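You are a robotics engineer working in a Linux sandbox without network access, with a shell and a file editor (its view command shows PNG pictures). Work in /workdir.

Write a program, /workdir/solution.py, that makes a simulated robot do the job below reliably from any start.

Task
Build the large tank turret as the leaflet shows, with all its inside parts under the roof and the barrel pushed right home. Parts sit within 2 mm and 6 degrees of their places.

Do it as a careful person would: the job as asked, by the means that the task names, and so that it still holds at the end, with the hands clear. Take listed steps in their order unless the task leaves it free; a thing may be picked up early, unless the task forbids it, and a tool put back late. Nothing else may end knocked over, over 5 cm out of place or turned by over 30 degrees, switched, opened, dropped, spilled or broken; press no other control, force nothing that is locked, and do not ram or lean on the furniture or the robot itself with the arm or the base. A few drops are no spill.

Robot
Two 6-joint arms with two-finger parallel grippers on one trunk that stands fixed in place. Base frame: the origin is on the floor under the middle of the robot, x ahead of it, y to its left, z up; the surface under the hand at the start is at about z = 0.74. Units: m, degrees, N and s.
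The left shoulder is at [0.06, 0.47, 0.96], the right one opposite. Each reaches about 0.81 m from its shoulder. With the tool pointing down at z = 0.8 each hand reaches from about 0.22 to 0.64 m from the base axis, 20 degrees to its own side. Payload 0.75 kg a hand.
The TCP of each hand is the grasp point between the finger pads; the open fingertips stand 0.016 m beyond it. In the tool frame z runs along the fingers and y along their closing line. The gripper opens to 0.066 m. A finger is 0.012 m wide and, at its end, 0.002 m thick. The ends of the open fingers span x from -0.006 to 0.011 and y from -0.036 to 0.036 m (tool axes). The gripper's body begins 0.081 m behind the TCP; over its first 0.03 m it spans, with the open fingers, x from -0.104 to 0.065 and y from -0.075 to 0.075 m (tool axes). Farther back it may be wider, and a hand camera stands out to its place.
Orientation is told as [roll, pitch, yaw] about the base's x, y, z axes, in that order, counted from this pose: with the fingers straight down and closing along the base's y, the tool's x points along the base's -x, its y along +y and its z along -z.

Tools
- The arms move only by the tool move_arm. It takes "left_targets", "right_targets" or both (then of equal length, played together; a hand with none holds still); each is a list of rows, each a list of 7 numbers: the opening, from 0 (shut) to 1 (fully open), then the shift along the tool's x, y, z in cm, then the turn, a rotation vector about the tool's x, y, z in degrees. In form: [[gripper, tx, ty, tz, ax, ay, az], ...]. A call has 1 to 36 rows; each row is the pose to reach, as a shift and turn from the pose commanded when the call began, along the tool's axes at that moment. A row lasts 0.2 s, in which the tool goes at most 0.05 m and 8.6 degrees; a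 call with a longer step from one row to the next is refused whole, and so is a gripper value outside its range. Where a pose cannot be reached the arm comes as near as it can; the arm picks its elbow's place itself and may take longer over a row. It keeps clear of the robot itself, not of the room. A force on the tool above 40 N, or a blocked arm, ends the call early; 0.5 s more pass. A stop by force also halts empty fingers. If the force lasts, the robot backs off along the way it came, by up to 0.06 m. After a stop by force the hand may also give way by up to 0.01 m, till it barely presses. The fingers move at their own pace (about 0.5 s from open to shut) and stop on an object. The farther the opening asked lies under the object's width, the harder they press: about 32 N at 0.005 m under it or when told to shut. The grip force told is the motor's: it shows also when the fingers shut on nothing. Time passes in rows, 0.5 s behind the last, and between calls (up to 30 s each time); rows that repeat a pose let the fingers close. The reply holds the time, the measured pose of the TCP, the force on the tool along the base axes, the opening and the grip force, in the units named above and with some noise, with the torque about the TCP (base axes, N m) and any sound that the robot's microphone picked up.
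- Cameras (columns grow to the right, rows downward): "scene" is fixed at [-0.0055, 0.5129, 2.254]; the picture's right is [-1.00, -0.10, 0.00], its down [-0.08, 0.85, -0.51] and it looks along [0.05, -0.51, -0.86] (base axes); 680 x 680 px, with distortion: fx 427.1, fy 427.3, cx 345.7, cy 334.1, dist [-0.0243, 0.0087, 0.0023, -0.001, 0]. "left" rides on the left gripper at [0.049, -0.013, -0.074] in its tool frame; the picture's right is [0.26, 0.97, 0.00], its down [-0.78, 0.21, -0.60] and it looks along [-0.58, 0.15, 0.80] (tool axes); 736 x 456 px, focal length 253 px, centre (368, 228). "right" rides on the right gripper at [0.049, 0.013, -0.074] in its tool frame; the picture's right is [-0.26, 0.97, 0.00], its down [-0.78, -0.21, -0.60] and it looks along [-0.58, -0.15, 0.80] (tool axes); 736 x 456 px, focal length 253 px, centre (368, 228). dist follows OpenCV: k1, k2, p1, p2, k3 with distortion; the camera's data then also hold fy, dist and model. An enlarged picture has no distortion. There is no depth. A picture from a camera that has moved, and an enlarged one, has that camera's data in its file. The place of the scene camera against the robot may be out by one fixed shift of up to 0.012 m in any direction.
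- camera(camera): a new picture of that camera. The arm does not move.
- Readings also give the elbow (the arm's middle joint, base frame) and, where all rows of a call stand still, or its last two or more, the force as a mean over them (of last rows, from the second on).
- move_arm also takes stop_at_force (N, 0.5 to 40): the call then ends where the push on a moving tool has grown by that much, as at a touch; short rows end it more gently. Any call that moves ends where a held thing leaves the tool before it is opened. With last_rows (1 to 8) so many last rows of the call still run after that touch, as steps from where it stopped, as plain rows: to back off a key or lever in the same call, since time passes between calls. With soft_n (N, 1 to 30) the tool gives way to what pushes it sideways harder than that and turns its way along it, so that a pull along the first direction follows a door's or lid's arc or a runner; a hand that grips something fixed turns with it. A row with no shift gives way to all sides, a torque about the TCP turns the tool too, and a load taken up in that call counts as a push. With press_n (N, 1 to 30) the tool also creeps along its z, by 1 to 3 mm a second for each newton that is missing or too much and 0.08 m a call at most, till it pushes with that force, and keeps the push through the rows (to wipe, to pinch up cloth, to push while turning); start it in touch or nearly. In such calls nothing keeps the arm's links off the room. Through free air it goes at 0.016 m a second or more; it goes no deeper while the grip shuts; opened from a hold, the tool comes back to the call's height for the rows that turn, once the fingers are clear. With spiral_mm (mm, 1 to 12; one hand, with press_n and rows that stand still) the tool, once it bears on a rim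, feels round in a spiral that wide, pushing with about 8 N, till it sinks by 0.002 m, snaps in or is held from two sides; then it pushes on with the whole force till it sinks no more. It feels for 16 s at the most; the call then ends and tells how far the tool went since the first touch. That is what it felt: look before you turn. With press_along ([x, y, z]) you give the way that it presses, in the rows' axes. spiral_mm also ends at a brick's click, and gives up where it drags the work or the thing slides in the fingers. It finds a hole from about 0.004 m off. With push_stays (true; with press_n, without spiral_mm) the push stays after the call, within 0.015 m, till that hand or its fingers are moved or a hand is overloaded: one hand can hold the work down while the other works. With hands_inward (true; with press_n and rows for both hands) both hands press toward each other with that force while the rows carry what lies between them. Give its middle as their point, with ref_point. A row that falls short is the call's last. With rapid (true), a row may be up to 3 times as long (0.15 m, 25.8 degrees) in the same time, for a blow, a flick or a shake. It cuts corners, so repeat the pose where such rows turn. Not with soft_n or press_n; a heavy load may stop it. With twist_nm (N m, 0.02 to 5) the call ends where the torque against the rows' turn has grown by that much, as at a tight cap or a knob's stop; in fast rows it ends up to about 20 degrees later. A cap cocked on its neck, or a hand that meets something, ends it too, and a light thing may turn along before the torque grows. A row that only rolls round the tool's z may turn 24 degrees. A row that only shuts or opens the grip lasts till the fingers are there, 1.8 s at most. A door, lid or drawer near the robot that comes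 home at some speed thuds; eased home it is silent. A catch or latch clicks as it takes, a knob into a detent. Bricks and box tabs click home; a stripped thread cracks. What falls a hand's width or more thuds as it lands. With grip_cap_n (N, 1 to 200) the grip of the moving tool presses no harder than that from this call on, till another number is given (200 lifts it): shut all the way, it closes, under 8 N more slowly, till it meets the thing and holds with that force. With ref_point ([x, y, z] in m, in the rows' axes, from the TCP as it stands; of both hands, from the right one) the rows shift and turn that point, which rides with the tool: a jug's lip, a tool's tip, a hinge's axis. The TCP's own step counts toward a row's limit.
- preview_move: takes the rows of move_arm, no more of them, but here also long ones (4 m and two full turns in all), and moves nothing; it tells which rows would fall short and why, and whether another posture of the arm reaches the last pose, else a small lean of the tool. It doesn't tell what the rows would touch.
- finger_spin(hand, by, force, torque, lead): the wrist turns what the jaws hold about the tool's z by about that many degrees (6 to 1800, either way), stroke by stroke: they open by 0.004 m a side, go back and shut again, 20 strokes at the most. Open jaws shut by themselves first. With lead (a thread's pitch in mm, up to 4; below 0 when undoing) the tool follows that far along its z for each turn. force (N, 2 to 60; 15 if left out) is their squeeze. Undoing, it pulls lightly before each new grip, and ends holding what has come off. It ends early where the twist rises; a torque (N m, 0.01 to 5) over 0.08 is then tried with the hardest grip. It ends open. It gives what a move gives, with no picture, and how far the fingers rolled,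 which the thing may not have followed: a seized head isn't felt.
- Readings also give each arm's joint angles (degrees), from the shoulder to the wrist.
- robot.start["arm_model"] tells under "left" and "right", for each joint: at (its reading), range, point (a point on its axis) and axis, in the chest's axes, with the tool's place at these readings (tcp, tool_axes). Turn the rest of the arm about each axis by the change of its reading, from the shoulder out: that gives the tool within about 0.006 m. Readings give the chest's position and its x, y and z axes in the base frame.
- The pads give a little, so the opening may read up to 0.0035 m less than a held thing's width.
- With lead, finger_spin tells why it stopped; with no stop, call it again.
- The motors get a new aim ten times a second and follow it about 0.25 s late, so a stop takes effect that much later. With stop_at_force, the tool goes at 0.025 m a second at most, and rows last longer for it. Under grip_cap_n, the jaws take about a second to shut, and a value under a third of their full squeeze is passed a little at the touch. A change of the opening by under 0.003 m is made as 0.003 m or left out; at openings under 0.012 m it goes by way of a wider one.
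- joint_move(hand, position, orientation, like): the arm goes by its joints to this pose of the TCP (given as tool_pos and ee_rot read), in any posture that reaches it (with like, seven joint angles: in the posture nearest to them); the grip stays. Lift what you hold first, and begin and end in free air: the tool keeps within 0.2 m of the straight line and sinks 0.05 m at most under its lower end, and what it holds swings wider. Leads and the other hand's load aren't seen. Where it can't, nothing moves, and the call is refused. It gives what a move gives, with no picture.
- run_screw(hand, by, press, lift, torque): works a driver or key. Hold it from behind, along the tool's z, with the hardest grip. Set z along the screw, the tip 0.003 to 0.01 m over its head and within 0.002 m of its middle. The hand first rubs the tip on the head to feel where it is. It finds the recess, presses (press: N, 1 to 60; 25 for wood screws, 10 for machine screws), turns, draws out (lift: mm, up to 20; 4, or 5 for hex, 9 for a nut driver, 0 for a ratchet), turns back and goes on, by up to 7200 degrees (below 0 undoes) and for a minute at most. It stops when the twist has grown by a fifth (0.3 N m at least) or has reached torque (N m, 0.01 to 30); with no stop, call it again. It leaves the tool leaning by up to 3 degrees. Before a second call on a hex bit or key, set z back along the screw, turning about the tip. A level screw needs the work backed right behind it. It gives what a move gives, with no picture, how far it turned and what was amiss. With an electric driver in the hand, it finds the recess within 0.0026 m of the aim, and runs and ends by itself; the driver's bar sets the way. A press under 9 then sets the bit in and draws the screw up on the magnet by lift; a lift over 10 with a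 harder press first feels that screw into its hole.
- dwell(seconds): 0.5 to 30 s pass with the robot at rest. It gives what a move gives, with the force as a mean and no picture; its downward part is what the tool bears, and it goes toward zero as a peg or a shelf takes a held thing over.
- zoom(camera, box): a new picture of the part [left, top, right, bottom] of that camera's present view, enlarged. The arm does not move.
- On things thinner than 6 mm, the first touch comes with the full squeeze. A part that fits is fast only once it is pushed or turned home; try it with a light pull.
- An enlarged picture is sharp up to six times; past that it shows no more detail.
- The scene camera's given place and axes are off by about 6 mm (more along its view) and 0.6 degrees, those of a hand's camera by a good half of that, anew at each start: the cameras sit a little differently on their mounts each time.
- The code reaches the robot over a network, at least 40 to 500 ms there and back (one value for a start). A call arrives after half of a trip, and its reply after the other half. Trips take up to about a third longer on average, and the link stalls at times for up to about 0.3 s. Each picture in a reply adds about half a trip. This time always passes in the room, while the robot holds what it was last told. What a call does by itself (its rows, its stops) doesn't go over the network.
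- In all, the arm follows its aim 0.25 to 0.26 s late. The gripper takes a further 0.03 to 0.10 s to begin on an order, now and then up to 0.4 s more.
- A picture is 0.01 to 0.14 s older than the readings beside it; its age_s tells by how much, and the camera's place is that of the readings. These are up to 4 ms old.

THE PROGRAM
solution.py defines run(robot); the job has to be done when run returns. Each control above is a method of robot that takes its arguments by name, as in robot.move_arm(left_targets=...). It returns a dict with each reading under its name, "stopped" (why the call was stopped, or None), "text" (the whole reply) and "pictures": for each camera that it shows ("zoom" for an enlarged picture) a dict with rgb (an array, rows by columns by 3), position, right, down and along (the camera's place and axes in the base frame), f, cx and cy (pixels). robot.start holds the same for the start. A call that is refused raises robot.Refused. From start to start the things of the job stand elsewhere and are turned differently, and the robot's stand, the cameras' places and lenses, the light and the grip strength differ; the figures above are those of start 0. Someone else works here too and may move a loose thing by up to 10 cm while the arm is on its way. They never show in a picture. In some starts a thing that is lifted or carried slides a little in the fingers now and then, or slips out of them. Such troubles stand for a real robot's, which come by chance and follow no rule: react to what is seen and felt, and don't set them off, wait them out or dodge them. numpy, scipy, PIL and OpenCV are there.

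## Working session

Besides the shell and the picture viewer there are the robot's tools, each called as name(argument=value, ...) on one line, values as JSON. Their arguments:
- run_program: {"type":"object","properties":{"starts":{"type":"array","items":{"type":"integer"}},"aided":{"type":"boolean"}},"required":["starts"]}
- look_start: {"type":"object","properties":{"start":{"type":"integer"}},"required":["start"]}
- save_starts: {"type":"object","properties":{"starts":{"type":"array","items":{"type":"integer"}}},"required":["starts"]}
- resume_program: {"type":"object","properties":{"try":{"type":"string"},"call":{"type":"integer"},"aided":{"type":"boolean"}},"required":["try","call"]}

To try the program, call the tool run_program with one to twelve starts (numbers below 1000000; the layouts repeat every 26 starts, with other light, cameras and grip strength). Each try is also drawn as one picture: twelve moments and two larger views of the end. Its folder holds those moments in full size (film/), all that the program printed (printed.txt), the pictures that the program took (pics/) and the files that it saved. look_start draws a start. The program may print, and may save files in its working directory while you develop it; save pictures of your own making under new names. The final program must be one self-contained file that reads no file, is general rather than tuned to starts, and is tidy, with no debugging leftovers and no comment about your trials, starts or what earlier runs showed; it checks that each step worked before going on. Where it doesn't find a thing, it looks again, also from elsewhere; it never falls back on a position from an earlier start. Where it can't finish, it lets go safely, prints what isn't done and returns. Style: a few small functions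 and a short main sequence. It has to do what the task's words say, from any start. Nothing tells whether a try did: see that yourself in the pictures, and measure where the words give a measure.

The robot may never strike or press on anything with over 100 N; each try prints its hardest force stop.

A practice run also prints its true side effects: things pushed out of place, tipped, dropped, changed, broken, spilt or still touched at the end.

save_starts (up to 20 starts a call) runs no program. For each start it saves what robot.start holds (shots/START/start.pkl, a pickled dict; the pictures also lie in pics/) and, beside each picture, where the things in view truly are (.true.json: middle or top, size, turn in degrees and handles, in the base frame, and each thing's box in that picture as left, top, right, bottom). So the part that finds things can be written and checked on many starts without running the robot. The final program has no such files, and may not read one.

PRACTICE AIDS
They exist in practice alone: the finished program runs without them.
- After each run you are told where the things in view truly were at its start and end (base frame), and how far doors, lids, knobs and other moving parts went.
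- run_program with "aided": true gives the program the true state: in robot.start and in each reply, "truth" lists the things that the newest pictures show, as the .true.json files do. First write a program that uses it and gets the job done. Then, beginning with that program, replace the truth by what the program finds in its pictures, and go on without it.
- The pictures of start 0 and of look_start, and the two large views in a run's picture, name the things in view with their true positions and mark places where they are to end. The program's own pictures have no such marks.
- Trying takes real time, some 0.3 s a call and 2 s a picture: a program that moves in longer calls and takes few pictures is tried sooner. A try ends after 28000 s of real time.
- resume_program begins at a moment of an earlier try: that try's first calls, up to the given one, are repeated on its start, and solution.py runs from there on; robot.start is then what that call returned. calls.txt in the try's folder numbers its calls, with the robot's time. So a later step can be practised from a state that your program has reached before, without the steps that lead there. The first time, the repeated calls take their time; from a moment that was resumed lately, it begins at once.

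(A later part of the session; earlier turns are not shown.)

```bash
cd /workdir; cat src/e_scene.py src/e_scene2.py
```

```text
# ---------------------------------------------------------------- finding the parts

CELL = 2
PLAN = lattice(600, CELL).reshape(601, 601, 3)[160:450]  # points of the board's plane, in the board's frame
# How far a fit may move a thing: degrees about the base axes, and millimetres along them.
RESTING, LEANING, STANDING = [.4, .4, 30, 30, 30, .4], [10, 10, 30, 30, 30, 4], [.3, .3, 2, 3, 3, .7]
HELD, SLID, SEATED = [.2, .2, .3, .3, .3, .2], [9, 9, 9, 4, 4, 4], [3, 3, 3, 1, 1, 1]


def stamp(mesh, T, size):
    """The outline of a mesh from above, as a square picture round its middle."""
    image = np.zeros((2 * size + 1,) * 2, 'u1')
    corners = apply(T, mesh.corners) - apply(T, mesh.middle)
    return cv2.fillConvexPoly(image, cv2.convexHull(np.round(corners[:, 1::-1] / CELL + size).astype('i4')), 1)


class Chart:
    """The heights of some placed meshes and of the table under them, by the square millimetre."""

    def __init__(self, table, things):
        self.heights = {0: np.full((900, 1500), table, 'f4')}
        faces = np.concatenate([apply(T, mesh.faces) for mesh, T in things])
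        for face in faces[np.argsort(faces[..., 2].max(1))]:
            cv2.fillConvexPoly(self.heights[0], np.stack(self.cells(face)[::-1], 1), face[:, 2].max())

    @staticmethod
    def cells(points):
        return np.clip(points[..., 0] + .5, 0, 899).astype('i4'), np.clip(points[..., 1] + 750.5, 0, 1499).astype('i4')

    def under(self, points, margin=0):
        """The greatest height within a margin of each point; with a margin below zero, the least."""
        if margin not in self.heights:
            disc = cv2.getStructuringElement(cv2.MORPH_ELLIPSE, (2 * abs(margin) + 1,) * 2)
            self.heights[margin] = (cv2.dilate if margin > 0 else cv2.erode)(self.heights[0], disc)
        return self.heights[margin][self.cells(points)]

    def lift(self, points, margin=0):
        """How far a body of points has to rise to stand on what is under it."""
        return (self.under(points, margin) - points[..., 2]).max(-1)


class Scene:
    """The board and what is known of the parts that are not yet built in."""

    def __init__(self, board, parts):
        self.board, self.parts = board, list(parts)
        self.table = board[2, 3] + TABLE - BOARD_TOP
        self.ground, self.fittings = (Chart(self.table, [(mesh, board)]) for mesh in (Mesh(BOARD.bodies[0]), BOARD))

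    def chart(self, *without, more=()):
        things = [(part.mesh, part.pose) for part in self.known() if part not in without]
        return Chart(self.table, [(BOARD, self.board), (LEAFLET, self.board), (TRUNK, np.eye(4)), *things, *more])

    def grounded(self, part, T):
        """The pose raised or lowered till the part touches the board or the table; the barrel may lie on its rests."""
        ground = self.fittings if part.mesh is BARREL else self.ground
        return shift(z=ground.lift(apply(T, part.points), -2)) @ T

    def lying(self, part, spot, attitude):
        return self.grounded(part, shift(*spot[:2]) @ attitude @ shift(*-part.mesh.middle))

    def slope(self, spot, reach):
        """The axis about which a thing would tip off the board's edge here, or None if the edge is out of reach."""
        place = apply(inv(self.board), spot)[:2]
        beyond = np.abs(place) - BOARD_HALF
        if abs(beyond.max()) < reach:
            return np.cross(Z, self.board[:3, beyond.argmax()] * np.sign(place[beyond.argmax()]))

    def likeliest(self, part, pictures, tried):
        """The spot and heading at which a part's colours and outline stand out best."""
        points = apply(self.board, PLAN + [0, 0, 12])
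        shown, weight = 0, 1e-3
        for picture in pictures:
            colours, uv = picture.colours(1), picture.project(points)
            maps = np.dstack([np.max([likeness(colours, paint) for paint in paints], 0) for paints in (part.colours, [WOOD, BLUE])])
            for x0, x1, y0, y1, z in FITTINGS:
                picture.cover(box(x0, x1, y0, y1, 0, z, WOOD, self.board)[0].reshape(-1, 3), 0, maps, (0, 1))
            for other in self.known():
                picture.cover(apply(other.pose, other.mesh.corners), 3, maps, (0, 1))
            steep = (sample(picture.clear, uv) * unit(picture.camera[:3, 3] - points)[..., 2] ** 6)[..., None]
            shown, weight = shown + steep * sample(maps, uv), weight + steep
        own, ground = np.moveaxis(shown / weight, 2, 0).astype('f4')
        size, peaks = int(part.mesh.radius / CELL) + 8, []
        own *= cv2.morphologyEx(ground, cv2.MORPH_CLOSE, np.ones((size + 20,) * 2))  # leaves out mats, leaflet and floor
        allowed = self.chart(*self.parts).under(points) < points[..., 2] + 170
        for spot in tried:
            allowed &= norm(points - spot, axis=-1) > 20
        for heading in np.arange(0, 180, 500 / part.mesh.radius):
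            inner = stamp(part.mesh, turn(Z, heading) @ part.rests[0], size)
            outer = cv2.dilate(inner, np.ones((13, 13))) - cv2.dilate(inner, np.ones((5, 5)))
            scores = cv2.filter2D(own, -1, inner / inner.sum() - outer / outer.sum()) * allowed
            peaks.append((scores.max(), heading, scores.argmax()))
        _, heading, cell = max(peaks)
        return points.reshape(-1, 3)[cell], heading

    def known(self):
        return [part for part in self.parts if part.pose is not None]

    def lost(self):
        return [part for part in self.parts if part.pose is None]

    def on_turret(self, part, T):
        turret = self.parts[0]
        return part is not turret and turret.pose is not None and Chart(0, [(turret.mesh, turret.pose)]).under(apply(T, part.points), -2).max() > 0

    def refit(self, part, T, pictures):
        """Fits a loose part to pictures, standing as it can on the board, on the table or on the edge between them."""
        others = [(p.mesh, p.pose) for p in self.near(T, part)]

        def fitted(P, *freedoms):
            for freedom, reaches in zip(freedoms, ((5, 2.5), (2.5, 1.5))):
                P, score = fit(part.mesh, self.grounded(part, P), pictures, freedom, reaches, others, 300)
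            return P, score

        flat = fitted(part.laid_flat(T), RESTING, RESTING)
        if self.on_turret(part, T):
            return best([flat, fit(part.mesh, T, pictures, SLID, others=others)])
        if np.ptp(self.fittings.under(apply(T, part.points), -2)) == 0 and flat[1] > .4:
            return flat
        leaning = fitted(T, LEANING, LEANING[:5] + [part.mesh.radius / 30])
        return leaning if leaning[1] > 1.1 * flat[1] else flat

    def near(self, T, part):
        middle = apply(T, part.mesh.middle)
        return [p for p in self.known() if p is not part
                and norm(apply(p.pose, p.mesh.middle) - middle) < p.mesh.radius + part.mesh.radius + 20]

    def identify(self, part, pictures, spot, heading):
        """The pose near a spot in which a part fits the pictures best, and its score. The first picture is the close one."""
        axis, large, found = self.slope(spot, part.mesh.radius), part.mesh.radius > LARGE, []
        tips = [np.eye(4)] + ([] if axis is None or large else [turn(axis, 15), turn(axis, 30)])
        for k, rest in enumerate(part.rests):
            headings = np.arange(0, 360 / (part.turns if abs(rest[2, 2]) > .999 else 1), min(15, 240 / part.mesh.radius))
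            if large:
                headings = heading + np.r_[-6:7:2, 174:187:2]
            shifts = lattice(16 + part.mesh.radius / 8, 2)
            rough = [slide(part.mesh, self.lying(part, spot, tip @ turn(Z, a) @ rest), pictures[0], shifts, 1.5)
                     for tip in tips for a in headings]
            for T, _ in sorted(rough, key=lambda pair: -pair[1])[:2 if k else 6]:
                found.append(self.refit(part, T, pictures))
        return best((T, score * (1 if part.is_upright(T, .75) else .85)) for T, score in found)  # upright is likelier


# ---------------------------------------------------------------- planning

MOVE_COST, SLACK, ROBOT_FRONT = 4, 5, 250
SPOTS = lattice(380, 10)[np.abs(lattice(380, 10)[:, 0] + 15) < 115]  # where things may be set down, in the board's frame


def awkwardness(arm, part, poses, chart):
    """What each grip costs an arm at each of some poses of a part; infinite where it cannot be had."""
    tools = (poses[:, None] @ part.grips).reshape(-1, 4, 4)
    costs, usable = np.full(len(tools), np.inf), np.flatnonzero(tools[:, 2, 2] < -.55)
    if len(usable):
        spare = np.minimum(arm.spare(tools[usable]), arm.spare(shift(z=50) @ tools[usable]))
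        usable, spare = usable[spare > 3], spare[spare > 3]
        grip = usable % len(part.grips)
        points = apply_each(tools[usable].astype('f4'), hand_points(part.widths + SLACK).astype('f4')[grip])
        costs[usable] = part.costs[grip] + 5 * (1 + tools[usable, 2, 2]) + 12 / spare
        for margin, penalty in ((-part.leeway, np.inf), (0, 8), (2, 1.5), (5, .5)):
            costs[usable] += np.where(chart.lift(points, margin) > -margin / 2 - .5, penalty, 0)
    return costs.reshape(len(poses), len(part.grips))


def stopovers(scene, arms, part, chart):
    """Poses in which a part could lie free on the board: near each arm, and between them."""
    spots, poses = apply(scene.board, SPOTS), []
    far = np.array([norm(spots[:, :2] - arm.shoulder[:2], axis=1) for arm in arms])
    for rest in part.rests[:2]:
        for heading in np.arange(0, 360 / (part.turns if rest[2, 2] > .999 else 1), 22.5):
            T = turn(Z, heading) @ rest @ shift(*-part.mesh.middle)
            T = shift(z=-apply(T, part.points)[:, 2].min()) @ T
            points = spots[:, None] + apply(T, part.points)
            free = (chart.under(points, 6) < spots[0, 2] + 1).all(1) & (chart.lift(points) > -1)
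            free &= (chart.under(points, -8) > spots[0, 2] - 1).mean(1) > (.7 if part.mesh is ROOF else .9)
            crowded = sum(35 * (chart.under(points, margin).max(1) > spots[0, 2] + 11) for margin in (14, 28))
            for distance in (*np.abs(far - 440), far.max(0)) if free.any() else ():
                poses.append(shift(*spots[np.where(free, distance + crowded, np.inf).argmin()]) @ T)
    return np.array(poses).reshape(-1, 4, 4)


def first_move(start, stops, goals):
    """Of the cheapest way to a goal, the first grip and the index of the pose to go to among stops and goals.

    Each argument holds the costs of all grips, a row for each pose."""
    costs = np.r_[stops, 1.5 * goals]
    to_go = np.r_[np.full(len(stops), np.inf), np.zeros(len(goals))]
    for _ in range(3):
        to_go = np.minimum(to_go, ((to_go[:, None] + costs).min(0) + costs).min(1) + MOVE_COST)
    totals = start + to_go[:, None] + costs
    index, grip = np.unravel_index(totals.argmin(), totals.shape)
    return grip, index, totals.min()


def plan(scene, arms, part, goals, fitters, reserved=()):
    """The arm, the grip and the pose for a part's next move, and whether that pose is a goal; None if there is no way.

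    With no goals, any upright pose clear of what is reserved will do."""
    chart = scene.chart(part)

    def costs(poses, able=arms):
        return np.hstack([awkwardness(arm, part, poses, chart) + (0 if arm in able else np.inf) for arm in arms])

    stops = stopovers(scene, arms, part, scene.chart(part, more=reserved))
    if goals is None:
        goals = stops[part.is_upright(stops, .99)]
    start, ends = costs(part.pose[None]), costs(goals, fitters)
    if (start + ends).min() < MOVE_COST:
        stops = stops[:1]
    grip, index, total = first_move(start, costs(stops), ends)
    note('plan', part=part.name, total=total)
    if np.isfinite(total):
        return arms[grip // len(part.grips)], grip % len(part.grips), np.r_[stops, goals][index], index >= len(stops)


def in_the_way(scene, arms, site):
    """The loose parts that lie where the turret is to stand, or so near it that they would be hard to take."""
    def cost(part, *more):
        chart = scene.chart(part, scene.parts[0], more=more)
        return min(awkwardness(arm, part, part.pose[None], chart).min() for arm in arms)

    taken = Chart(0, [(SITE, site)])
    return [part for part in scene.known()[1:]
            if taken.under(apply(part.pose, part.points)).max() > 0 or cost(part, (SITE, site)) > cost(part) + 2]


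def choose_site(scene, arms):
    """A pose for the shell where the left hand reaches all of it from above and the right hand can push the barrel in."""
    sites = np.array([scene.board @ shift(*spot) @ turn(Z, heading) for spot in SPOTS[SPOTS[:, 0] > -110] for heading in range(-130, -59, 10)])
    costs = sum(np.maximum(norm(apply_each(sites, np.array([[x, 0, 0]]))[:, 0, :2] - arm.shoulder[:2], axis=1) - easy, 0) ** 2 / 400
                for arm, x, easy in ((arms[0], 115, 480), (arms[0], 0, 460), (arms[1], 170, 590)))
    costs[sites[:, 0, 3] + 370 * sites[:, 0, 0] < ROBOT_FRONT] = np.inf
    sites, costs = sites[np.argsort(costs)[:3000]], np.sort(costs)[:3000]
    turret = SHELL.joined(Mesh(rod(9, 0, 255, GREEN)), BORE).points(10)
    costs[scene.fittings.lift(apply_each(sites, turret), 4) > .5] = np.inf
    covers = {part: Chart(0, [(part.mesh, part.pose)]).under(apply_each(sites, SITE.points(10) * [1, 1, 0]), 5).max(1) > 0
              for part in scene.known()[1:]}
    costs += sum(covered * (8 if part.mesh is ROOF else 3) for part, covered in covers.items())
    for _ in range(12):
        site = sites[costs.argmin()]
        stuck = [part for part in in_the_way(scene, arms, site) if not plan(scene, arms, part, None, arms, [(SITE, site)])]
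        if not stuck:
            break
        costs += 6 * covers[stuck[0]] + 30 * (norm(sites[:, :2, 3] - site[:2, 3], axis=1) < 25)
    note('site', cost=costs.min())
    return site
```

```bash
cd /workdir; cat src/f_bench.py src/g_main.py; cat dev/x_build.py dev/t_plan.py
```

```text
# ---------------------------------------------------------------- the work

# Poses of the left hand (mirrored for the right) that show the table: x, y, z, heading, lean, roll. The first is the parking pose.
SURVEY = [(260, 380, 970, 0, 0, 0), (400, 340, 970, 0, 12, 0), (480, 300, 970, -10, 26, 0), (460, 100, 970, 0, 25, 0),
          (290, 110, 970, -10, 0, 0), (400, 130, 900, -90, 5, -15), (400, 260, 900, 70, 0, 15)]
VARIANTS = [(0, 0, 0), (-15, 45, 20), (-25, -30, -20)]  # shifts and turns of these poses, for looking again
SEARCH_ORDER = ['roof', 'shell', 'barrel', 'cupola', 'wide hatch', 'mantlet', 'small hatch', 'breech', 'seat', 'rack', 'radio']
BACKING = hand(-92.5, 0, 26, 0, 20) @ shift(1.4, 0, -FINGERTIP)
SLANTS = (60, -10)  # headings, against the turret's, of slanting views from its side and from behind
OFFERS = [(0, 0), (0, 0), (1.5, 0), (-1.5, 0), (0, 1.5), (0, -1.5)]  # shifts at which a part is offered to its place
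TRIES = 9


def survey_poses(arm):
    return [hand(x, y * arm.sign, z, heading * arm.sign, lean, roll * arm.sign) for x, y, z, heading, lean, roll in SURVEY]


def heading_of(part, T):
    R = T @ inv(part.rests[0])
    return np.degrees(np.arctan2(R[1, 0], R[0, 0]))


def backed(T, distance):
    """A tool pose drawn back upward, without sweeping the fingers sideways."""
    return shift(*distance * unit(Z - T[2, 1] * T[:3, 1])) @ T


class Bench:
    """Both arms at work in the scene."""

    def __init__(self, robot):
        self.arms, self.parts = [Arm(robot, side) for side in ('left', 'right')], kit()
        self.turret, self.reserved = self.parts[0], []
        self.scene = self.busy = self.last_grip = None
        self.last_seen, self.rounds = np.eye(4), 0

    def fly(self, arm, T):
        """Takes a hand, and its load, over all that is known to stand on the way."""
        if self.scene is None:
            return arm.travel(T)
        chart, points = self.scene.chart(arm.load), hand_points(arm.opening)
        load = apply(arm.held, arm.load.points) if arm.load else points[:0]
        droop = np.r_[0 * points, np.outer(norm(load, axis=1), -.3 * Z)]  # a load may hang down from the fingers

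        def lifts(way):
            swept = apply_each(way, np.r_[points, load]) + droop
            return np.maximum(chart.lift(swept, 14) + 15, self.scene.board[2, 3] + 45 - swept[..., 2].min(1))

        arm.travel(T, lifts)

    def park(self, arm):
        self.fly(arm, survey_poses(arm)[0])

    def use(self, arm):
        """Opens a hand for work, and parks the other one."""
        if self.busy not in (arm, None):
            self.park(self.busy)
        self.busy = arm
        arm.set_grip(FULL_OPEN)

    def survey(self):
        """Pictures of the whole table, taken from other places each time."""
        pictures, (ahead, aside, swing) = [], VARIANTS[self.rounds % len(VARIANTS)]
        self.rounds += 1
        for arm in self.arms:
            self.use(arm)
            for T in survey_poses(arm):
                self.fly(arm, shift(ahead, aside * arm.sign) @ T @ turn(Z, swing * arm.sign))
                pictures.append(arm.look())
        return pictures

    def begin(self):
        """Finds the board, and by it the errors of the arms and cameras, and then the parts."""
        for arm in self.arms:
            arm.jump(survey_poses(arm)[0])
        pictures = self.survey()
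        self.scene = self.scene or Scene(calibrate(self.arms, pictures), self.parts)
        self.search(pictures)

    def close_look(self, point, size):
        arm = min(self.arms, key=lambda a: norm(point - a.shoulder) - 30 * (a is self.busy))
        self.use(arm)
        self.fly(arm, arm.viewpoint(point, 220, [np.degrees(np.arctan2(*(point - arm.shoulder)[1::-1]))], range(0, 55, 5)))
        return arm.look(point, size)

    def slanting_look(self, point, heading):
        """A picture from the left hand of a point in the turret's frame."""
        left, point = self.arms[0], apply(self.turret.pose, point)
        headings = heading_of(self.turret, self.turret.pose) + heading + np.array([0, -15, 15, -30])
        left.set_grip(FULL_OPEN)
        self.fly(left, left.viewpoint(point, 300, headings, (35, 30, 25)))
        return left.look(point, 110)

    def search(self, pictures):
        """Finds the parts whose place is not known: picks likely spots in the pictures and looks at each from near."""
        for part in sorted(self.scene.parts, key=lambda p: SEARCH_ORDER.index(p.name)):
            tried = []
            while part.pose is None and len(tried) < 4:
                spot, heading = self.scene.likeliest(part, pictures, tried)
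                views = [self.close_look(spot, part.mesh.radius + 25)] + pictures
                rivals = {p.name: p for p in self.scene.lost() if abs(p.mesh.radius - part.mesh.radius) < 20
                          and (GREEN in p.colours) == (GREEN in part.colours)}
                found = {p: self.scene.identify(p, views, spot, heading) for p in rivals.values()}
                winner = max(found, key=lambda p: found[p][1])
                note('search', part=part.name, spot=spot, heading=heading, best=winner.name, T=found[winner][0], score=found[winner][1])
                if found[winner][1] > max(.34 - .04 * self.rounds, .22):
                    winner.pose = found[winner][0]
                else:
                    tried.append(spot)

    def pick(self, arm, part, k):
        """Looks at a part from just above and takes it with grip k, unless it lies otherwise than was planned for."""
        grip, width, planned = part.grips[k], part.widths[k], part.pose
        self.use(arm)
        self.fly(arm, backed(planned @ grip, 48))
        middle = apply(planned, part.mesh.middle)
        picture = arm.look(middle, part.mesh.radius + 20)
        T, score = self.scene.refit(part, planned, [picture])
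        if score < .3:
            T, score = best([(T, score), self.scene.identify(part, [picture], middle, heading_of(part, planned))])
        note('pick', part=part.name, was=part.pose, T=T, score=score, grip=grip)
        part.pose = T if score > .22 else None
        if part.pose is None:
            raise Trouble(f'the {part.name} is no longer where it was')
        chart = self.scene.chart(part)
        barred = np.isinf(awkwardness(arm, part, T[None], chart)[0, k])
        if gap(planned, T, 20) > (5 if barred else 12):
            if barred:
                part.shun(k)
            return False
        openings = width + np.arange(16, SLACK - 1, -1)
        free = chart.lift(apply(T @ grip, hand_points(openings)), 2) < 0
        arm.set_grip(openings[np.argmax(free | (openings == openings[-1]))])
        for distance in (14, 0):
            arm.glide(backed(T @ grip, distance), 6, learn=distance > 0)
            arm.settle(backed(T @ grip, distance), 1)
        arm.set_grip(0)
        miss = inv(T @ grip) @ arm.tool
        note('gripped', opening=arm.opening, width=width, miss=miss)
        if not -4.5 < arm.opening - width < 3:
            raise Trouble(f'the fingers did not close on the {part.name}')
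        arm.load, arm.held = part, inv(grip @ motion(np.r_[rotation_vector(miss) * Y, miss[:3, 3] * (X + Z)]))
        return True

    def sight(self, arm):
        """Takes a picture to see how the load sits in the hand."""
        part, picture = arm.load, arm.look()
        others = [(p.mesh, p.pose) for p in self.scene.near(picture.tool @ arm.held, part)]
        (T, score), (slid, better) = (fit(part.mesh, picture.tool @ arm.held, [picture], freedom, reaches, others)
                                      for freedom, reaches in ((HELD, (2.5, 1.5, 1)), (SLID, (7, 4, 2, 1))))
        if better > 1.2 * score:
            T, score = slid, better
        if part.mesh is CUPOLA:
            T = turned_to_slots(T, picture)
        note('sight', part=part.name, was=picture.tool @ arm.held, T=T, score=score, opening=arm.opening)
        if score < .1:
            raise Trouble(f'the {part.name} has slipped')
        arm.held = part.unspun(inv(picture.tool) @ T, arm.held)
        return picture

    def watch(self, picture, mesh, others=()):
        """Follows the turret, which stands loose on the board; returns whether the picture shows it."""
        def fitted(P):
            return fit(mesh, P, [picture], STANDING, (5, 2.5, 1.2), others, 1200)

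        turret = self.turret
        start = self.scene.grounded(turret, turret.laid_flat(turret.pose))
        T, score = fitted(start)
        if score < .35:
            moved, _ = best(slide(mesh, start @ turn(Z, a), picture, lattice(24, 2), 1.5, others, 600) for a in range(-12, 13, 2))
            T, score = best([(T, score), fitted(moved)])
        note('watch', was=turret.pose, T=T, score=score)
        if score > .25:
            turret.pose = self.last_seen = T
        return score > .25

    def need_turret(self, picture, others=()):
        if not self.watch(picture, self.turret.mesh, others):
            self.turret.pose = None
            raise Trouble('the turret is no longer where it was')
        return True

    def sight_both(self, arm):
        """Sees how the load sits in the hand and where the turret stands, unless the roof hides it."""
        picture = self.sight(arm)
        if arm.load.mesh is not ROOF:
            self.need_turret(picture, [(arm.load.mesh, picture.tool @ arm.held)])

    def sight_barrel(self, arm):
        """Sees with the other hand, from two sides, how the barrel stands to the turret."""
        turret, hand_mesh, pictures = self.turret, fingers(arm.opening), []
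        for heading in SLANTS:
            picture = self.slanting_look(.8 * BORE[:3, 3], heading)
            self.need_turret(picture, [(BARREL, arm.tool @ arm.held), (hand_mesh, arm.tool)])
            pictures.append(picture.relative_to(turret.pose))
        tool = inv(turret.pose) @ arm.tool
        others = [(turret.mesh, np.eye(4)), (hand_mesh, tool)]
        T, score = best(fit(BARREL, tool @ turn(Y, a) @ arm.held, pictures, SLID, (7, 4, 2, 1.2), others) for a in (0, -8, 8))
        note('sight', part='barrel', was=arm.tool @ arm.held, T=turret.pose @ T, score=score, opening=arm.opening)
        if score < .2:
            raise Trouble('the barrel has slipped')
        arm.held = arm.load.unspun(inv(tool) @ T, arm.held)

    def release(self, arm):
        arm.load.pose, arm.load = arm.tool @ arm.held, None
        arm.set_grip(arm.opening + SLACK + 2.5)
        arm.glide(backed(arm.tool, 12), 3, learn=False)
        arm.glide(backed(arm.tool, 40))

    def put_down(self, arm, T, look=True):
        self.fly(arm, shift(z=12) @ T @ inv(arm.held))
        if look:
            self.sight(arm)
        arm.glide(shift(z=4) @ T @ inv(arm.held), 4)
        arm.settle(shift(z=4) @ T @ inv(arm.held), 1)
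        arm.work_in(T @ inv(arm.held))
        self.release(arm)

    def fetch(self, part, goals, fitters):
        """Moves a part by stopovers till a hand holds it in a grip that suits a goal; returns that arm and goal."""
        for _ in range(10):
            move = plan(self.scene, self.arms, part, goals, fitters, self.reserved)
            if not move:
                part.pose, part.leeway = None, part.leeway + 1
                raise Trouble(f'there seems to be no way to take the {part.name}')
            arm, k, T, final = move
            self.last_grip = part, k
            if self.pick(arm, part, k):
                if not self.in_bore(arm):
                    arm.glide(shift(z=20) @ arm.tool, learn=False)
                    self.sight(arm)
                if final:
                    return arm, T
                self.put_down(arm, T)
        raise Trouble(f'the {part.name} does not come to lie well')

    def aim(self, arm, place, back):
        """The tool's pose with its load that far short of a place in the turret."""
        return self.turret.pose @ place @ shift(z=back) @ inv(arm.held)

    def insert(self, arm, place):
        """Brings the load over its place by sight and works it home."""
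        part = arm.load
        high = max(part.sink + 12, 60 - place[2, 3])
        twist = 4 if part.mesh in (SEAT, CUPOLA, SMALL_HATCH, WIDE_HATCH) else min(2, 70 / part.mesh.radius)
        self.fly(arm, self.aim(arm, place, high))
        self.sight_both(arm)
        arm.settle(self.aim(arm, place, high), 1)
        for offset in OFFERS:
            offered = place @ shift(*offset)
            arm.glide(self.aim(arm, offered, part.sink + 3), 5)
            self.sight_both(arm)
            arm.settle(self.aim(arm, offered, part.sink + 2), .6, arm.held[:3, 3])
            short = arm.work_in(self.aim(arm, offered, 0), twist)
            note('insert', part=part.name, short=short)
            if short < 2.2:
                return self.release(arm)
        raise Trouble(f'the {part.name} does not go in')

    def back_up(self, arm):
        """Sets the fingertips of a hand against the turret's rear wall."""
        arm.set_grip(22)
        self.fly(arm, self.turret.pose @ shift(-8, 0, 45) @ BACKING)
        arm.glide(self.turret.pose @ shift(-6) @ BACKING, 6)
        arm.glide(self.turret.pose @ BACKING, 2)
        arm.settle(self.turret.pose @ BACKING, 1)

    def depth(self, arm, place):
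        """How far the load still stands out of its place."""
        return (inv(self.turret.pose @ place) @ arm.tool @ arm.held)[2, 3]

    def shove(self, arm, other, place):
        """Pushes the barrel till it goes no deeper and the other hand gives way; returns how far it stays short."""
        rest, way = other.tool, -self.turret.pose[:3, 0]
        short, given = self.depth(arm, place), 0
        for back in np.arange(min(short, arm.load.sink) - 4, -28, -4):
            T = shift(z=-1.5 * (back < 5)) @ self.aim(arm, place, back)  # a little low, to keep the mantlet down
            arm.glide(T, 2, learn=False)
            if self.depth(arm, place) + given - back > 3:
                arm.wiggle(T, .7)
            other.read(arm.reply)
            given = (other.tool - rest)[:3, 3] @ way
            was, short = short, self.depth(arm, place) + given
            note('shove', back=back, given=given, short=short, off=(arm.tool - T)[:3, 3])
            if short - back > 13 and was - short < .6:
                break
        self.turret.pose = shift(*given * way) @ self.turret.pose
        arm.glide(arm.tool, learn=False)
        return short

    def push_home(self, arm, place):
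        """Slides the barrel into the mantlet, against the left hand."""
        left, sink = self.arms[0], arm.load.sink
        if not self.in_bore(arm):
            self.fly(arm, self.aim(arm, place, sink + 15))
        for offset in OFFERS:
            offered = place @ shift(*offset)
            self.sight_barrel(arm)
            if not self.in_bore(arm):
                arm.glide(self.aim(arm, offered, sink + 6), 3)
                self.sight_barrel(arm)
            self.back_up(left)
            for back in () if self.in_bore(arm) else (sink + 3, sink, sink - 3):
                arm.settle(self.aim(arm, offered, back), .7, apply(arm.held, -sink * Z), self.turret.pose[:3, 0])
            short = self.shove(arm, left, offered)
            left.glide(self.turret.pose @ shift(-8) @ BACKING, 3, learn=False)
            self.park(left)
            if short < 3:
                return self.release(arm)
            if not self.in_bore(arm):
                arm.glide(self.aim(arm, place, sink + 15), 3, learn=False)
        raise Trouble('the barrel does not go in')

    def in_bore(self, arm):
        """Whether a hand holds the barrel with its spigot in the mantlet."""
        return arm.load.mesh is BARREL and gap(arm.tool @ arm.held, self.last_seen @ BORE @ shift(z=5), 0) < 15

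    def views_of(self, arm, part, place):
        """Pictures of a part in its place, one after the other; the large parts are seen better from a slant."""
        if part.mesh.radius > LARGE:
            self.use(self.arms[0])
            for heading in (60, 45):
                yield self.slanting_look(.8 * place[:3, 3], heading)
        else:
            arm.set_grip(FULL_OPEN)
            yield arm.look()
            yield self.close_look(apply(self.turret.pose, place[:3, 3] / 2), 110)

    def check(self, arm, part, place):
        """Looks whether a part sits in its place, if need be twice, and then counts it to the turret."""
        turret, T, score = self.turret, None, 0
        mesh, limit = (STUB, 4) if part.mesh is BARREL else (part.mesh, 2.2)  # the barrel droops a little in its bore
        whole = turret.mesh.joined(mesh, place)
        for picture in self.views_of(arm, part, place):
            if self.watch(picture, whole):
                base, _ = fit(turret.mesh, turret.pose, [picture], STANDING, (4, 2, 1.2), [(mesh, turret.pose @ place)], 1200)
                T, score = fit(mesh, base @ place, [picture], SEATED, (4, 2, 1.2), [(turret.mesh, base)])
                twisted = part.turns <= 2 and abs(rotation_vector(inv(base @ place) @ T)[2]) > 5
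                note('check', part=part.name, was=base @ place, T=T, score=score, drift=picture.drift(mesh, base @ place, T))
                if score > .18 and picture.drift(mesh, base @ place, T) < limit and not twisted:
                    turret.mesh = whole
                    return self.scene.parts.remove(part)
        T, score = best([(T, score), self.scene.refit(part, part.pose, [picture])])
        part.pose = T if score > .24 else None
        raise Trouble(f'the {part.name} is not in its place')

    def build_in(self, part):
        """Fetches a part, fits it and looks whether it sits."""
        self.find_lost()
        if part.mesh is ROOF:  # it hides the turret, which therefore is looked at beforehand
            if self.scene.on_turret(part, part.pose):
                self.put_down(*self.fetch(part, None, self.arms))
            self.need_turret(self.close_look(self.turret.pose[:3, 3], 110))
        goals = self.turret.pose @ part.places
        arm, T = self.fetch(part, goals, self.arms[1:] if part.mesh is BARREL else self.arms[:1])
        place = inv(self.turret.pose) @ T
        (self.push_home if part.mesh is BARREL else self.insert)(arm, place)
        self.check(arm, part, place)

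    def set_up_shell(self):
        """Takes the shell out of its cradle, to where the hands reach into it."""
        self.find_lost()
        site = choose_site(self.scene, self.arms)
        self.reserved = [(SITE, site)]
        for part in in_the_way(self.scene, self.arms, site):
            self.put_down(*self.fetch(part, None, self.arms))
        self.put_down(*self.fetch(self.turret, site[None], self.arms))

    def let_go(self):
        """Puts back what a hand still holds, and parks both arms."""
        for arm in self.arms:
            if arm.load:
                arm.set_grip(0)
                if arm.opening < 2:
                    arm.load.pose, arm.load = None, None
                elif self.in_bore(arm):
                    self.release(arm)
            if arm.grip == 0 and not arm.load:
                arm.set_grip(arm.opening + SLACK)
            self.park(arm)
            arm.jump(survey_poses(arm)[0])
            if arm.load:
                self.put_down(arm, arm.load.pose, look=False)
                self.park(arm)
        self.busy = None

    def find_lost(self):
        """Searches again for the parts whose place is not known."""
        if self.scene.lost():
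            self.search(self.survey())
        if self.scene.lost():
            raise Trouble('not found: ' + ', '.join(part.name for part in self.scene.lost()))

    def persist(self, step, *parts):
        """Does a step; after trouble, lets go and tries again, by and by with other grips."""
        for attempt in range(TRIES):
            try:
                if attempt:
                    self.let_go()
                return step(*parts)
            except Trouble as trouble:
                print(trouble)
                note('trouble', text=str(trouble))
                if attempt and self.last_grip:
                    self.last_grip[0].shun(self.last_grip[1])
        raise Trouble('giving up')


def run(robot):
    bench = Bench(robot)
    to_do = bench.parts[1:]
    with contextlib.suppress(Trouble):
        bench.persist(bench.begin)
        bench.persist(bench.set_up_shell)
        while to_do:
            bench.persist(bench.build_in, to_do[0])
            to_do.pop(0)
    with contextlib.suppress(Trouble):
        bench.persist(bench.let_go)
    print('not built in: ' + ', '.join(part.name for part in to_do) if to_do else 'the turret is built')


def run(robot):
    bench = restore(robot) if 'restore' in globals() else Bench(Spy(robot))
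    try:
        if not bench.scene:
            bench.persist(bench.begin)
            checkpoint(bench, 'shell')
        if not bench.reserved:
            bench.persist(bench.set_up_shell)
        for part in bench.scene.parts[1:]:
            note('part', part=part.name, call=bench.arms[0].robot.calls); checkpoint(bench, part.name)
            bench.persist(bench.build_in, part)
        bench.let_go()
    except Trouble as trouble:
        print(trouble)
        bench.let_go()
    finally:
        save(bench, robot)
    print([p.name for p in bench.scene.parts[1:]], round(time.process_time()))
from env import *
def lean(T): return np.degrees(np.arccos(min(1,-T[2,2])))
def do(S,arms,p,goals,fitters,res):
    out=''
    for _ in range(5):
        try: arm,k,T,done=plan(S,arms,p,goals,fitters,res)
        except Trouble: return out+' FAIL!!!'
        out+=f" {arm.side[0].upper()}{lean(p.pose@p.grips[k]):.0f}>{lean(T@p.grips[k]):.0f}/w{p.widths[k]:.0f}" + (f"({NOTES[-1][1]['total']:.0f})" if NOTES[-1][1]['total']>7 and not out else '')
        p.pose=T
        if done: return out
    return out+' LOOP'
for n in map(int,sys.argv[1:]):
    t0=time.time(); arms,S=truth_scene(n); site=choose_site(S,arms); res=[(SITE,site)]
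    print(n,'board',S.board[:2,3].round(),'site',site[:2,3].round(),round(np.degrees(np.arctan2(site[1,0],site[0,0]))),'cost',round(NOTES[-1][1]['cost'],1),end=' | ')
    for p in in_the_way(S,arms,site): print('clear',p.name+do(S,arms,p,None,arms,res),end='; ')
    shell=S.parts[0]; print('shell'+do(S,arms,shell,site[None],arms,()),end='; '); shell.pose=site
    for p in S.parts[1:]:
        if p.pose is None: p.pose=site@p.places[0]; print(p.name,'?',end='; ')
        else: print(p.name[:5]+do(S,arms,p,site@p.places,arms[1:] if p.name=='barrel' else arms[:1],res),end='; ')
        shell.mesh=shell.mesh.joined(p.mesh,p.places[0]); S.parts.remove(p)
    print(round(time.time()-t0),'s')
```

```bash
cd /workdir; cat dev/env.py dev/logger.py dev/events.py; cat dev/judge.py; nproc
```

```text
import sys,os,pickle,glob,time,json; sys.path.insert(0,'/workdir/dev')
for f in sorted(glob.glob('/workdir/src/*.py')): exec(compile(open(f).read(),f,'exec'))
from PIL import Image
from layouts import SHORT
np.set_printoptions(suppress=True,precision=2,linewidth=200)
class R_: pass
def load_survey(f):
    L=pickle.load(open(f,'rb')); r=R_(); r.start=L['start']; arms=[Arm(r,s) for s in ('left','right')]; pics=[]; T={}
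    for s,reply,v in L['views']:
        a=arms[s=='right']; a.read(reply); pics.append(Picture(a,v['pictures'][s]))
        t=v['truth']
        for x in t['things'] if isinstance(t,dict) else t: T[SHORT.get(x['name'],x['name']),tuple(x['centre'])]=x
    return arms,pics,[(k[0],x) for k,x in T.items()]
def plan_view(p,B,xr=(260,-220),yr=(500,-500),res=1,z=0):
    P=np.stack([*np.meshgrid(np.arange(xr[0],xr[1],-res),np.arange(yr[0],yr[1],-res),indexing='ij')],-1); P=apply(B,np.dstack([P,0*P[...,0]+z]))
    uv=p.project(P); return sample(p.rgb,uv), sample(p.clear,uv)*unit(p.camera[:3,3]-P)[...,2]
def overlay(p,items,scale=1,crop=None,gamma=.7):
    im=cv2.resize((255*(p.rgb/255)**gamma).astype('u1'),None,fx=scale,fy=scale,interpolation=cv2.INTER_AREA if scale<1 else cv2.INTER_CUBIC)
    for mesh,T,*o in items:
        P=p.contour(mesh,T,500,*o)[0]
        for u,v in (p.project(P)*scale).astype(int): im[v,u]=(255,0,255)
    return im
def tile(ims,cols,out='/workdir/pics/sheet.png'):
    ims=list(ims)
    while len(ims)%cols: ims.append(0*ims[0])
    Image.fromarray(np.vstack([np.hstack(ims[k:k+cols]) for k in range(0,len(ims),cols)])).save(out)
def calibrated(f):
    arms,pics,T=load_survey(f); B,cal=pickle.load(open('/workdir/dev/cal.pkl','rb'))[f]
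    for a,c in zip(arms,cal): a.offsets,a.mount,a.balance=c
    for p in pics: p.locate()
    return arms,pics,T,B
NAME={'small':'small hatch','wide':'wide hatch'}
def truth_pose(part,x):
    "pose from the truth, for upright parts"
    R=turn(Z,x['yaw'])@(part.rests[0] if part.name=='barrel' or (part.name=='mantlet' and x['tilt']>8) else np.eye(4))
    return shift(*np.array(x['centre'])*1000)@R@shift(*-part.mesh.middle)
def load_log(f):
    "arms, pictures, notes, truths of a logged run"
    L=pickle.load(open(f if f.endswith('.pkl') else f+'/log.pkl','rb')); r=R_(); r.start=L['start']; arms=[Arm(r,s) for s in ('left','right')]
    B=None
    if L.get('cal'):
        B=L['cal'][0]
        for a,c in zip(arms,L['cal'][1]): a.offsets,a.mount,a.balance,a.told_mount=c
    pics=[]; notes=[]; truth=None
    for what,k in L['log']:
        if what=='picture':
            a=arms[k['side']=='right']; a.read(k['reply']); d=dict(k['data']); d['rgb']=cv2.imdecode(d['rgb'],1); p=Picture(a,d); p.truth=truth; p.call=k['call']; pics.append(p)
            if 'mount' in k and len(pics)>14: a.offsets,a.mount=k['offsets'],k['mount']; p.locate()
        elif what=='truth': truth=[(NAME.get(SHORT.get(x['name']),SHORT.get(x['name'],x['name'])),x) for x in (k['things'] if isinstance(k,dict) else k)]
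        else: notes.append((what,k,len(pics)-1))
    return arms,pics,notes,B
def all_truth(pics):
    T={}
    for p in pics:
        for n,x in p.truth or []:
            if 'centre' in x: T[n,tuple(x['centre'])]=x
    return [(k[0],x) for k,x in T.items()]
NOTES=[]
def note(what,**k): NOTES.append((what,k))
def truth_scene(n):
    "scene from the saved truth of a layout (tilts guessed)"
    from layouts import things
    r=R_(); r.start=pickle.load(open(f'/workdir/shots/{n}/start.pkl','rb')); arms=[Arm(r,s) for s in ('left','right')]
    T={}
    for cam in ('scene','left','right'):
        for x in json.load(open(f'/workdir/shots/{n}/pics/000_{cam}.true.json'))['things']:
            if 'centre' in x: k=SHORT.get(x['name'],x['name']); T[NAME.get(k,k),tuple(x['centre'])]=x
    T=[(k[0],x) for k,x in T.items()]
    b=[x for k,x in T if k=='board'][0]; parts=kit(); S=Scene(shift(1000*b['centre'][0],1000*b['centre'][1],748)@turn(Z,b['yaw']+90),parts)
    for k,x in T:
        for p in parts:
            if p.name==k and p.pose is None:
                rest=p.rests[0 if k=='barrel' else 2 if x['tilt']>120 else 1 if x['tilt']>60 else 0]
                p.pose=S.lying(p,1000*np.array(x['centre']),turn(Z,x['yaw'])@rest); break
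    return arms,S
def state_scene(f,name):
    "arms and scene as saved before a part"
    L=pickle.load(open(f+'/log.pkl','rb')); r=R_(); r.start=L['start']; arms=[Arm(r,s) for s in ('left','right')]; parts=kit()
    St=[k for w,k in L['log'] if w=='state' and k['name']==name][0]
    for a,v in zip(arms,St['arms']): vars(a).update(v)
    S=Scene(St['board'],parts); turret=parts[0]
    for p,T,loose in zip(parts,St['poses'],St['loose']):
        p.pose=T
        if not loose:
            rel=inv(turret.pose)@T; turret.mesh=turret.mesh.joined(p.mesh,min(p.places,key=lambda P:gap(P,rel))); S.parts.remove(p)
    return arms,S,[(SITE,St['site'])] if St['site'] is not None else []


import pickle, time
np.set_printoptions(legacy='1.25', suppress=True, precision=1, linewidth=200)
LOG = []


def note(what, **k):
    LOG.append((what, copy.deepcopy(k)))


class Spy:
    "passes calls on, and keeps pictures, readings and truth"
    def __init__(s, robot): s.robot, s.start, s.Refused, s.calls = robot, robot.start, robot.Refused, 0
    def __getattr__(s, name):
        def call(**k):
            r = getattr(s.robot, name)(**k); s.calls += 1
            if name in ('move_arm', 'joint_move'):
                extra = [l for l in r['text'].split('\n') if not l.startswith(('time_s', 'left_', 'right_', 'chest'))]
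                if extra or r['stopped']: note('said', call=s.calls, text=extra, stopped=r['stopped'])
            if 'truth' in r and r.get('pictures'): LOG.append(('truth', r['truth']))
            return r
        return call


_init = Picture.__init__
def _logged(self, arm, data):
    _init(self, arm, data); self.index = sum(e[0] == 'picture' for e in LOG)
    d = dict(data); d['rgb'] = cv2.imencode('.png', data['rgb'])[1]
    LOG.append(('picture', dict(side=arm.side, data=d, reply={k: v for k, v in arm.reply.items() if k not in ('pictures', 'truth', 'arm_model')}, call=getattr(arm.robot, 'calls', 0))))
Picture.__init__ = _logged


def save(bench, robot):
    cal = bench.scene and (bench.scene.board, [(a.offsets, a.mount, a.balance, None) for a in bench.arms])
    pickle.dump(dict(start=robot.start, log=LOG, cal=cal), open('log.pkl', 'wb'))


def checkpoint(bench, name):
    arms = [{k: v for k, v in vars(a).items() if k not in ('robot', 'reply', 'load')} for a in bench.arms]
    note('state', name=name, call=bench.arms[0].robot.calls, arms=arms, board=bench.scene.board, busy=bench.arms.index(bench.busy) if bench.busy else 0,
         poses=[p.pose for p in bench.parts], loose=[p in bench.scene.parts for p in bench.parts], site=bench.reserved[0][1] if bench.reserved else None)


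_follow = Arm.follow
def _logged_follow(self, path, learn=True):
    before, sag, play = self.joints, self.sag.copy(), self.play.copy()
    _follow(self, path, learn)
    note('follow', side=self.side, before=before, aim=np.array(path[-1]), after=self.joints, sag=sag, play=play, n=len(path), learn=learn)
Arm.follow = _logged_follow


_send = Arm.send
def _logged_send(self, rows):
    _send(self, rows)
    note('sent', side=self.side, command=self.inverse(self.command) + self.offsets, joints=self.joints, sag=self.sag * self.strain(self.joints), opening=self.opening,
         wrench=self.reply[self.side + '_wrist_force'] + self.reply[self.side + '_ft_torque'], time=self.reply['time_s'])
Arm.send = _logged_send
"one line per part and all that was unusual"
from env import *
K={p.name:p for p in kit()}
def d(k,m=np.zeros(3)): return norm(apply(k['T'],m)-apply(k['was'],m)),norm(rotation_vector(k['T']@inv(k['was'])))
for f in sys.argv[1:]:
    L=pickle.load(open(f+'/log.pkl','rb')); i=-1; out=f.split('/')[-1]+':'; 
    for w,k in L['log']:
        if w=='picture': i+=1
        elif w=='part': out+=f"\n  {k['part']}@{k['call']}:"
        elif w=='site': out+=f" site{k['cost']:.0f}"
        elif w=='search' and k['score']<.3: out+=f" search#{i}({k['part']}>{k['best']} {k['score']:.2f})"
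        elif w in('pick','sight','check'):
            a,b=d(k,K[k['part']].mesh.middle); b*=K[k['part']].turns<10
            if w=='pick': out+=' P' if k['part'] in out.split('\n')[-1][:14] else ' P('+k['part']+')'
            if w=='check' and 'drift' in k: a=k['drift']; b=0
            if a>(1.5 if w=='check' else 4) or b>(3 if w=='check' else 6) or k['score']<(.22 if w=='sight' else .27): out+=f" {w}#{i}[{a:.1f}mm {b:.0f}deg s{k['score']:.2f}]"
        elif w=='watch':
            a,b=d(k)
            if (a>3 or k['score']<.3) and k['score']>0: out+=f" watch#{i}[{a:.0f}mm s{k['score']:.2f}]"
        elif w=='wiggle': out+='w'
        elif w=='insert': out+=f" I{k['short']:.1f} "
        elif w=='shove': out+=f" {k['short']:.0f}/{k['given']:.0f}"
        elif w=='trouble': out+=f" !!#{i} {k['text'][:75]}!!"
    print(out)
"true offsets of the parts from their places, from the last truth that shows each with the shell"
from env import *
K=kit()
for f in sys.argv[1:]:
    L=pickle.load(open(f+'/log.pkl','rb')); last={}
    for w,k in L['log']:
        if w!='truth': continue
        T=[(NAME.get(SHORT.get(x['name']),SHORT.get(x['name'],x['name'])),x) for x in (k['things'] if isinstance(k,dict) else k) if 'centre' in x]
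        s=[x for n,x in T if n=='shell']
        if not s: continue
        S=shift(*1000*np.array(s[0]['centre']))@turn(Z,s[0]['yaw'])@shift(-5.0,0,-25)
        for j,p in enumerate(K[1:]):
            c=[(apply(inv(S),1000*np.array(x['centre']))-apply(p.places[0],p.mesh.middle),x) for n,x in T if n==p.name]
            if c:
                d,x=min(c,key=lambda t:norm(t[0]))
                if norm(d)<15 or p.name!='seat': last[j]=(d,(x['yaw']-s[0]['yaw']+180/p.turns)%(360/p.turns)-180/p.turns,x['tilt'])
    out=[]
    for j,p in enumerate(K[1:]):
        if j not in last: out.append(p.name+' unseen'); continue
        d,yaw,tilt=last[j]
        if p.name=='barrel': d=d+[0,0,5.5]; tilt=0; d[1]/=2
        bad=np.abs(d).max()>1.9 or (p.turns<7 and abs(yaw)>3) or tilt>2
        out.append(f"{p.name[:5]} {d.round(0).astype(int)} y{yaw*(p.turns<7):.0f} t{tilt}".replace('  ',' ').replace('[ ','[') if bad or os.environ.get('ALL') else '.')
    print(f.split('/')[-1],*out)
2
```

```bash
cd /workdir/dev; sed -i 's/        try: arm,k,T,done=plan(S,arms,p,goals,fitters,res)/        try: arm,k,T,done=plan(S,arms,p,goals,fitters,res) or ()/; s/        except Trouble: return out+/        except ValueError: return out+/' t_plan.py; time python3 t_plan.py 3 15; python3 events.py ../runs/036_start40 ../runs/036_start41 ../runs/036_start46 | cut -c1-420 | grep -v "^  [a-z ]*@[0-9]*:\( P\)*w* I-\?[01]\.[0-9] *$"
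```

```text
3 board [485.   0.] site [385. 210.] -110 cost 3.0 | clear rack L0>0/w26; shell L12>12/w6; rack L0>0/w26; radio L34>34/w30(10) L16>16/w30; seat L0>0/w22; seat L8>8/w22; breec L0>0/w24; mantl R18>18/w40(14) L16>0/w22; roof L0>0/w24; small R16>16/w18(9) L16>16/w5; cupol R16>16/w46(8) L16>16/w46; wide  R16>16/w13(7) L16>16/w13; barre R9>8/w12; 30 s
15 board [535. -50.] site [435. 180.] -120 cost 4.8 | clear rack L0>0/w26; clear mantlet L16>16/w22; shell L35>35/w6(10) L9>9/w6; rack L0>0/w26; radio L16>16/w30; seat L25>25/w22; seat R16>16/w22(7) L8>8/w22; breec L0>0/w24; mantl L16>0/w22; roof L25>25/w24; small R16>16/w5(7) L8>8/w5; cupol R16>16/w46(8) L16>16/w46; wide  R16>16/w13(7) L16>16/w13; barre R9>8/w12; 35 s
036_start40: search#24(rack>radio 0.29) search#25(rack>rack 0.23) site25 P(barrel) P(shell) sight#30[7.1mm 2deg s0.33] sight#31[1.8mm 6deg s0.55]
  rack@105: P pick#32[1.7mm 179deg s0.43] P I-0.2 
  radio@137: !!#37 there is no way to take the radio!! !!#37 there is no way to take the radio!! !!#37 there is no way to take the radio!! !!#37 there is no way to take the radio!! !!#37 there is no way to take the radio!! !!#37 there is no way to take the radio!! !!#37 there is no way to take the radio!! !!#37 there is no way to take the radio!! !!#37 there is no way to take the radio!!
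036_start41: site5 P(rack) P(mantlet) P(shell)
  rack@130: P watch#37[4mm s0.50] I0.3 
  barrel@551: !!#97 there is no way to take the barrel!! !!#97 there is no way to take the barrel!! !!#97 there is no way to take the barrel!! !!#97 there is no way to take the barrel!! !!#97 there is no way to take the barrel!! !!#97 there is no way to take the barrel!! !!#97 there is no way to take the barrel!! !!#97 there is no way to take the barrel!! !!#97 there is no way to take the barrel!!
036_start46: search#19(mantlet>mantlet 0.25) site3 P(breech) P(shell) sight#30[5.1mm 2deg s0.31]
  mantlet@284: P pick#60[14.0mm 0deg s0.78] P pick#61[17.9mm 4deg s0.29] P pick#62[3.6mm 89deg s0.30] !!#62 there is no way to take the mantlet!! !!#62 there is no way to take the mantlet!! !!#62 there is no way to take the mantlet!! !!#62 there is no way to take the mantlet!! !!#62 there is no way to take the mantlet!! !!#62 there is no way to take the mantlet!! !!#62 there is no way to take the mantlet!! !!#62 ther
real	1m6.254s
user	1m3.697s
sys	0m2.811s
```

```bash
cd /workdir/dev; cat t_tmp.py; echo ------; cat t_search.py; echo -----; cat t_err.py; echo ----; cat multi.py
```

```text
from t_shape import *
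def make(base=10,sy=18,st=1.5,sx=12.9,top=30,r=4,L=28,ch=.8,pitch=8.6,z1=15,z2=24.5):
    return Mesh(box(-13, 13, -28, 28, 0, base, WHITE), *[box(-sx, sx, y - st, y + st, base, top, WHITE) for y in (-sy, sy)],
            *[lathe([(0,-L),(r-ch,-L),(r,-L+ch),(r,L-ch),(r-ch,L),(0,L)], BRASS, shift(x, 0, z) @ ALONG_Y,12) for x in (-pitch, 0, pitch) for z in (z1, z2)])
C=cases('rack',sorted(glob.glob('../runs/031*'))); print(len(C))
tune(make,dict(z2=24.5,z1=15,L=28,r=4,ch=.8,pitch=8.6,sy=18,st=1.5,sx=12.9,base=10,top=30),C)
------
from env import *
K={p.name:p for p in kit()}
for f in sys.argv[1:]:
    arms,pics,notes,B=load_log(f); T=all_truth(pics[:14]); ims=[]
    off=B[:3,3]-1000*np.array([x for n,x in T if n=='board'][0]['centre']); off[2]=0
    print(f,off)
    for what,k,i in notes:
        if what!='search': continue
        part=K[k['best']]; c=apply(k['T'],part.mesh.middle)-off
        n,x=min([(n,x) for n,x in T if n in K],key=lambda t:norm(1000*np.array(t[1]['centre'])[:2]-c[:2]))
        tilt=np.degrees(np.arccos(k['T'][2,2])); yaw=np.degrees(np.arctan2(k['T'][1,0],k['T'][0,0]))
        print(f"  {k['part']:12s}->{k['best']:12s} {k['score']:.2f} true {n:12s} d {c-1000*np.array(x['centre'])} tilt {tilt:.0f}/{x['tilt']} yaw {yaw:.0f}/{x['yaw']}")
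        ims.append(cv2.resize(overlay(pics[i],[(part.mesh,k['T'])]),(490,304),interpolation=cv2.INTER_AREA))
    tile(ims,4)
-----
"t_err.py run from to : errors of the noted fits"
from env import *
arms,pics,notes,B=load_log(sys.argv[1]); K={p.name:p for p in kit()}
for w,k,i in notes:
    if int(sys.argv[2])<=i<=int(sys.argv[3]):
        if w in('pick','sight','check','search'):
            n=k['part']; t=[(np.array(x['centre'])*1000,x['tilt'],x['yaw']) for m,x in pics[i].truth or [] if m==n]
            est=apply(k['T'],K[n].mesh.middle); t.sort(key=lambda x:norm(x[0]-est))
            print(w,i,n,pics[i].arm.side[0],est.round(1),'err',(est-t[0][0]).round(1) if t else '', 'tilt',round(np.degrees(np.arccos(k['T'][2,2])),1),'yaw',round(np.degrees(np.arctan2(k['T'][1,0],k['T'][0,0]))), t and t[0][1:],round(k['score'],2), 'lean',round(np.degrees(np.arccos(-pics[i].tool[2,2]))))
        if w=='gripped': print('   gripped',k['opening'],k['width'],k['miss'][:3,3].round(1))
        if w=='insert': print('   short',round(k['short'],1))
        if w=='plan': print('   plan',round(k['total'],1))
----
"multi.py half run:idx,idx ... : one sheet from several runs"
import sys,os,subprocess,numpy as np
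from PIL import Image
ims=[]; px=int(os.environ.get('PX',480))
for a in sys.argv[2:]:
    r,idx=a.split(':'); idx=idx.split(',')
    subprocess.run([sys.executable,'view.py','../runs/'+r.replace('_','_start'),sys.argv[1],*idx]); im=np.array(Image.open('../pics/sheet.png')); cols=im.shape[1]//px
    ims+=[im[k//cols*px:(k//cols+1)*px,k%cols*px:(k%cols+1)*px] for k in range(len(idx))]
cols=min(1500//px,len(ims)); ims+=[0*ims[0]]*(-len(ims)%cols)
Image.fromarray(np.vstack([np.hstack(ims[k:k+cols]) for k in range(0,len(ims),cols)])).save('../pics/sheet.png')
```

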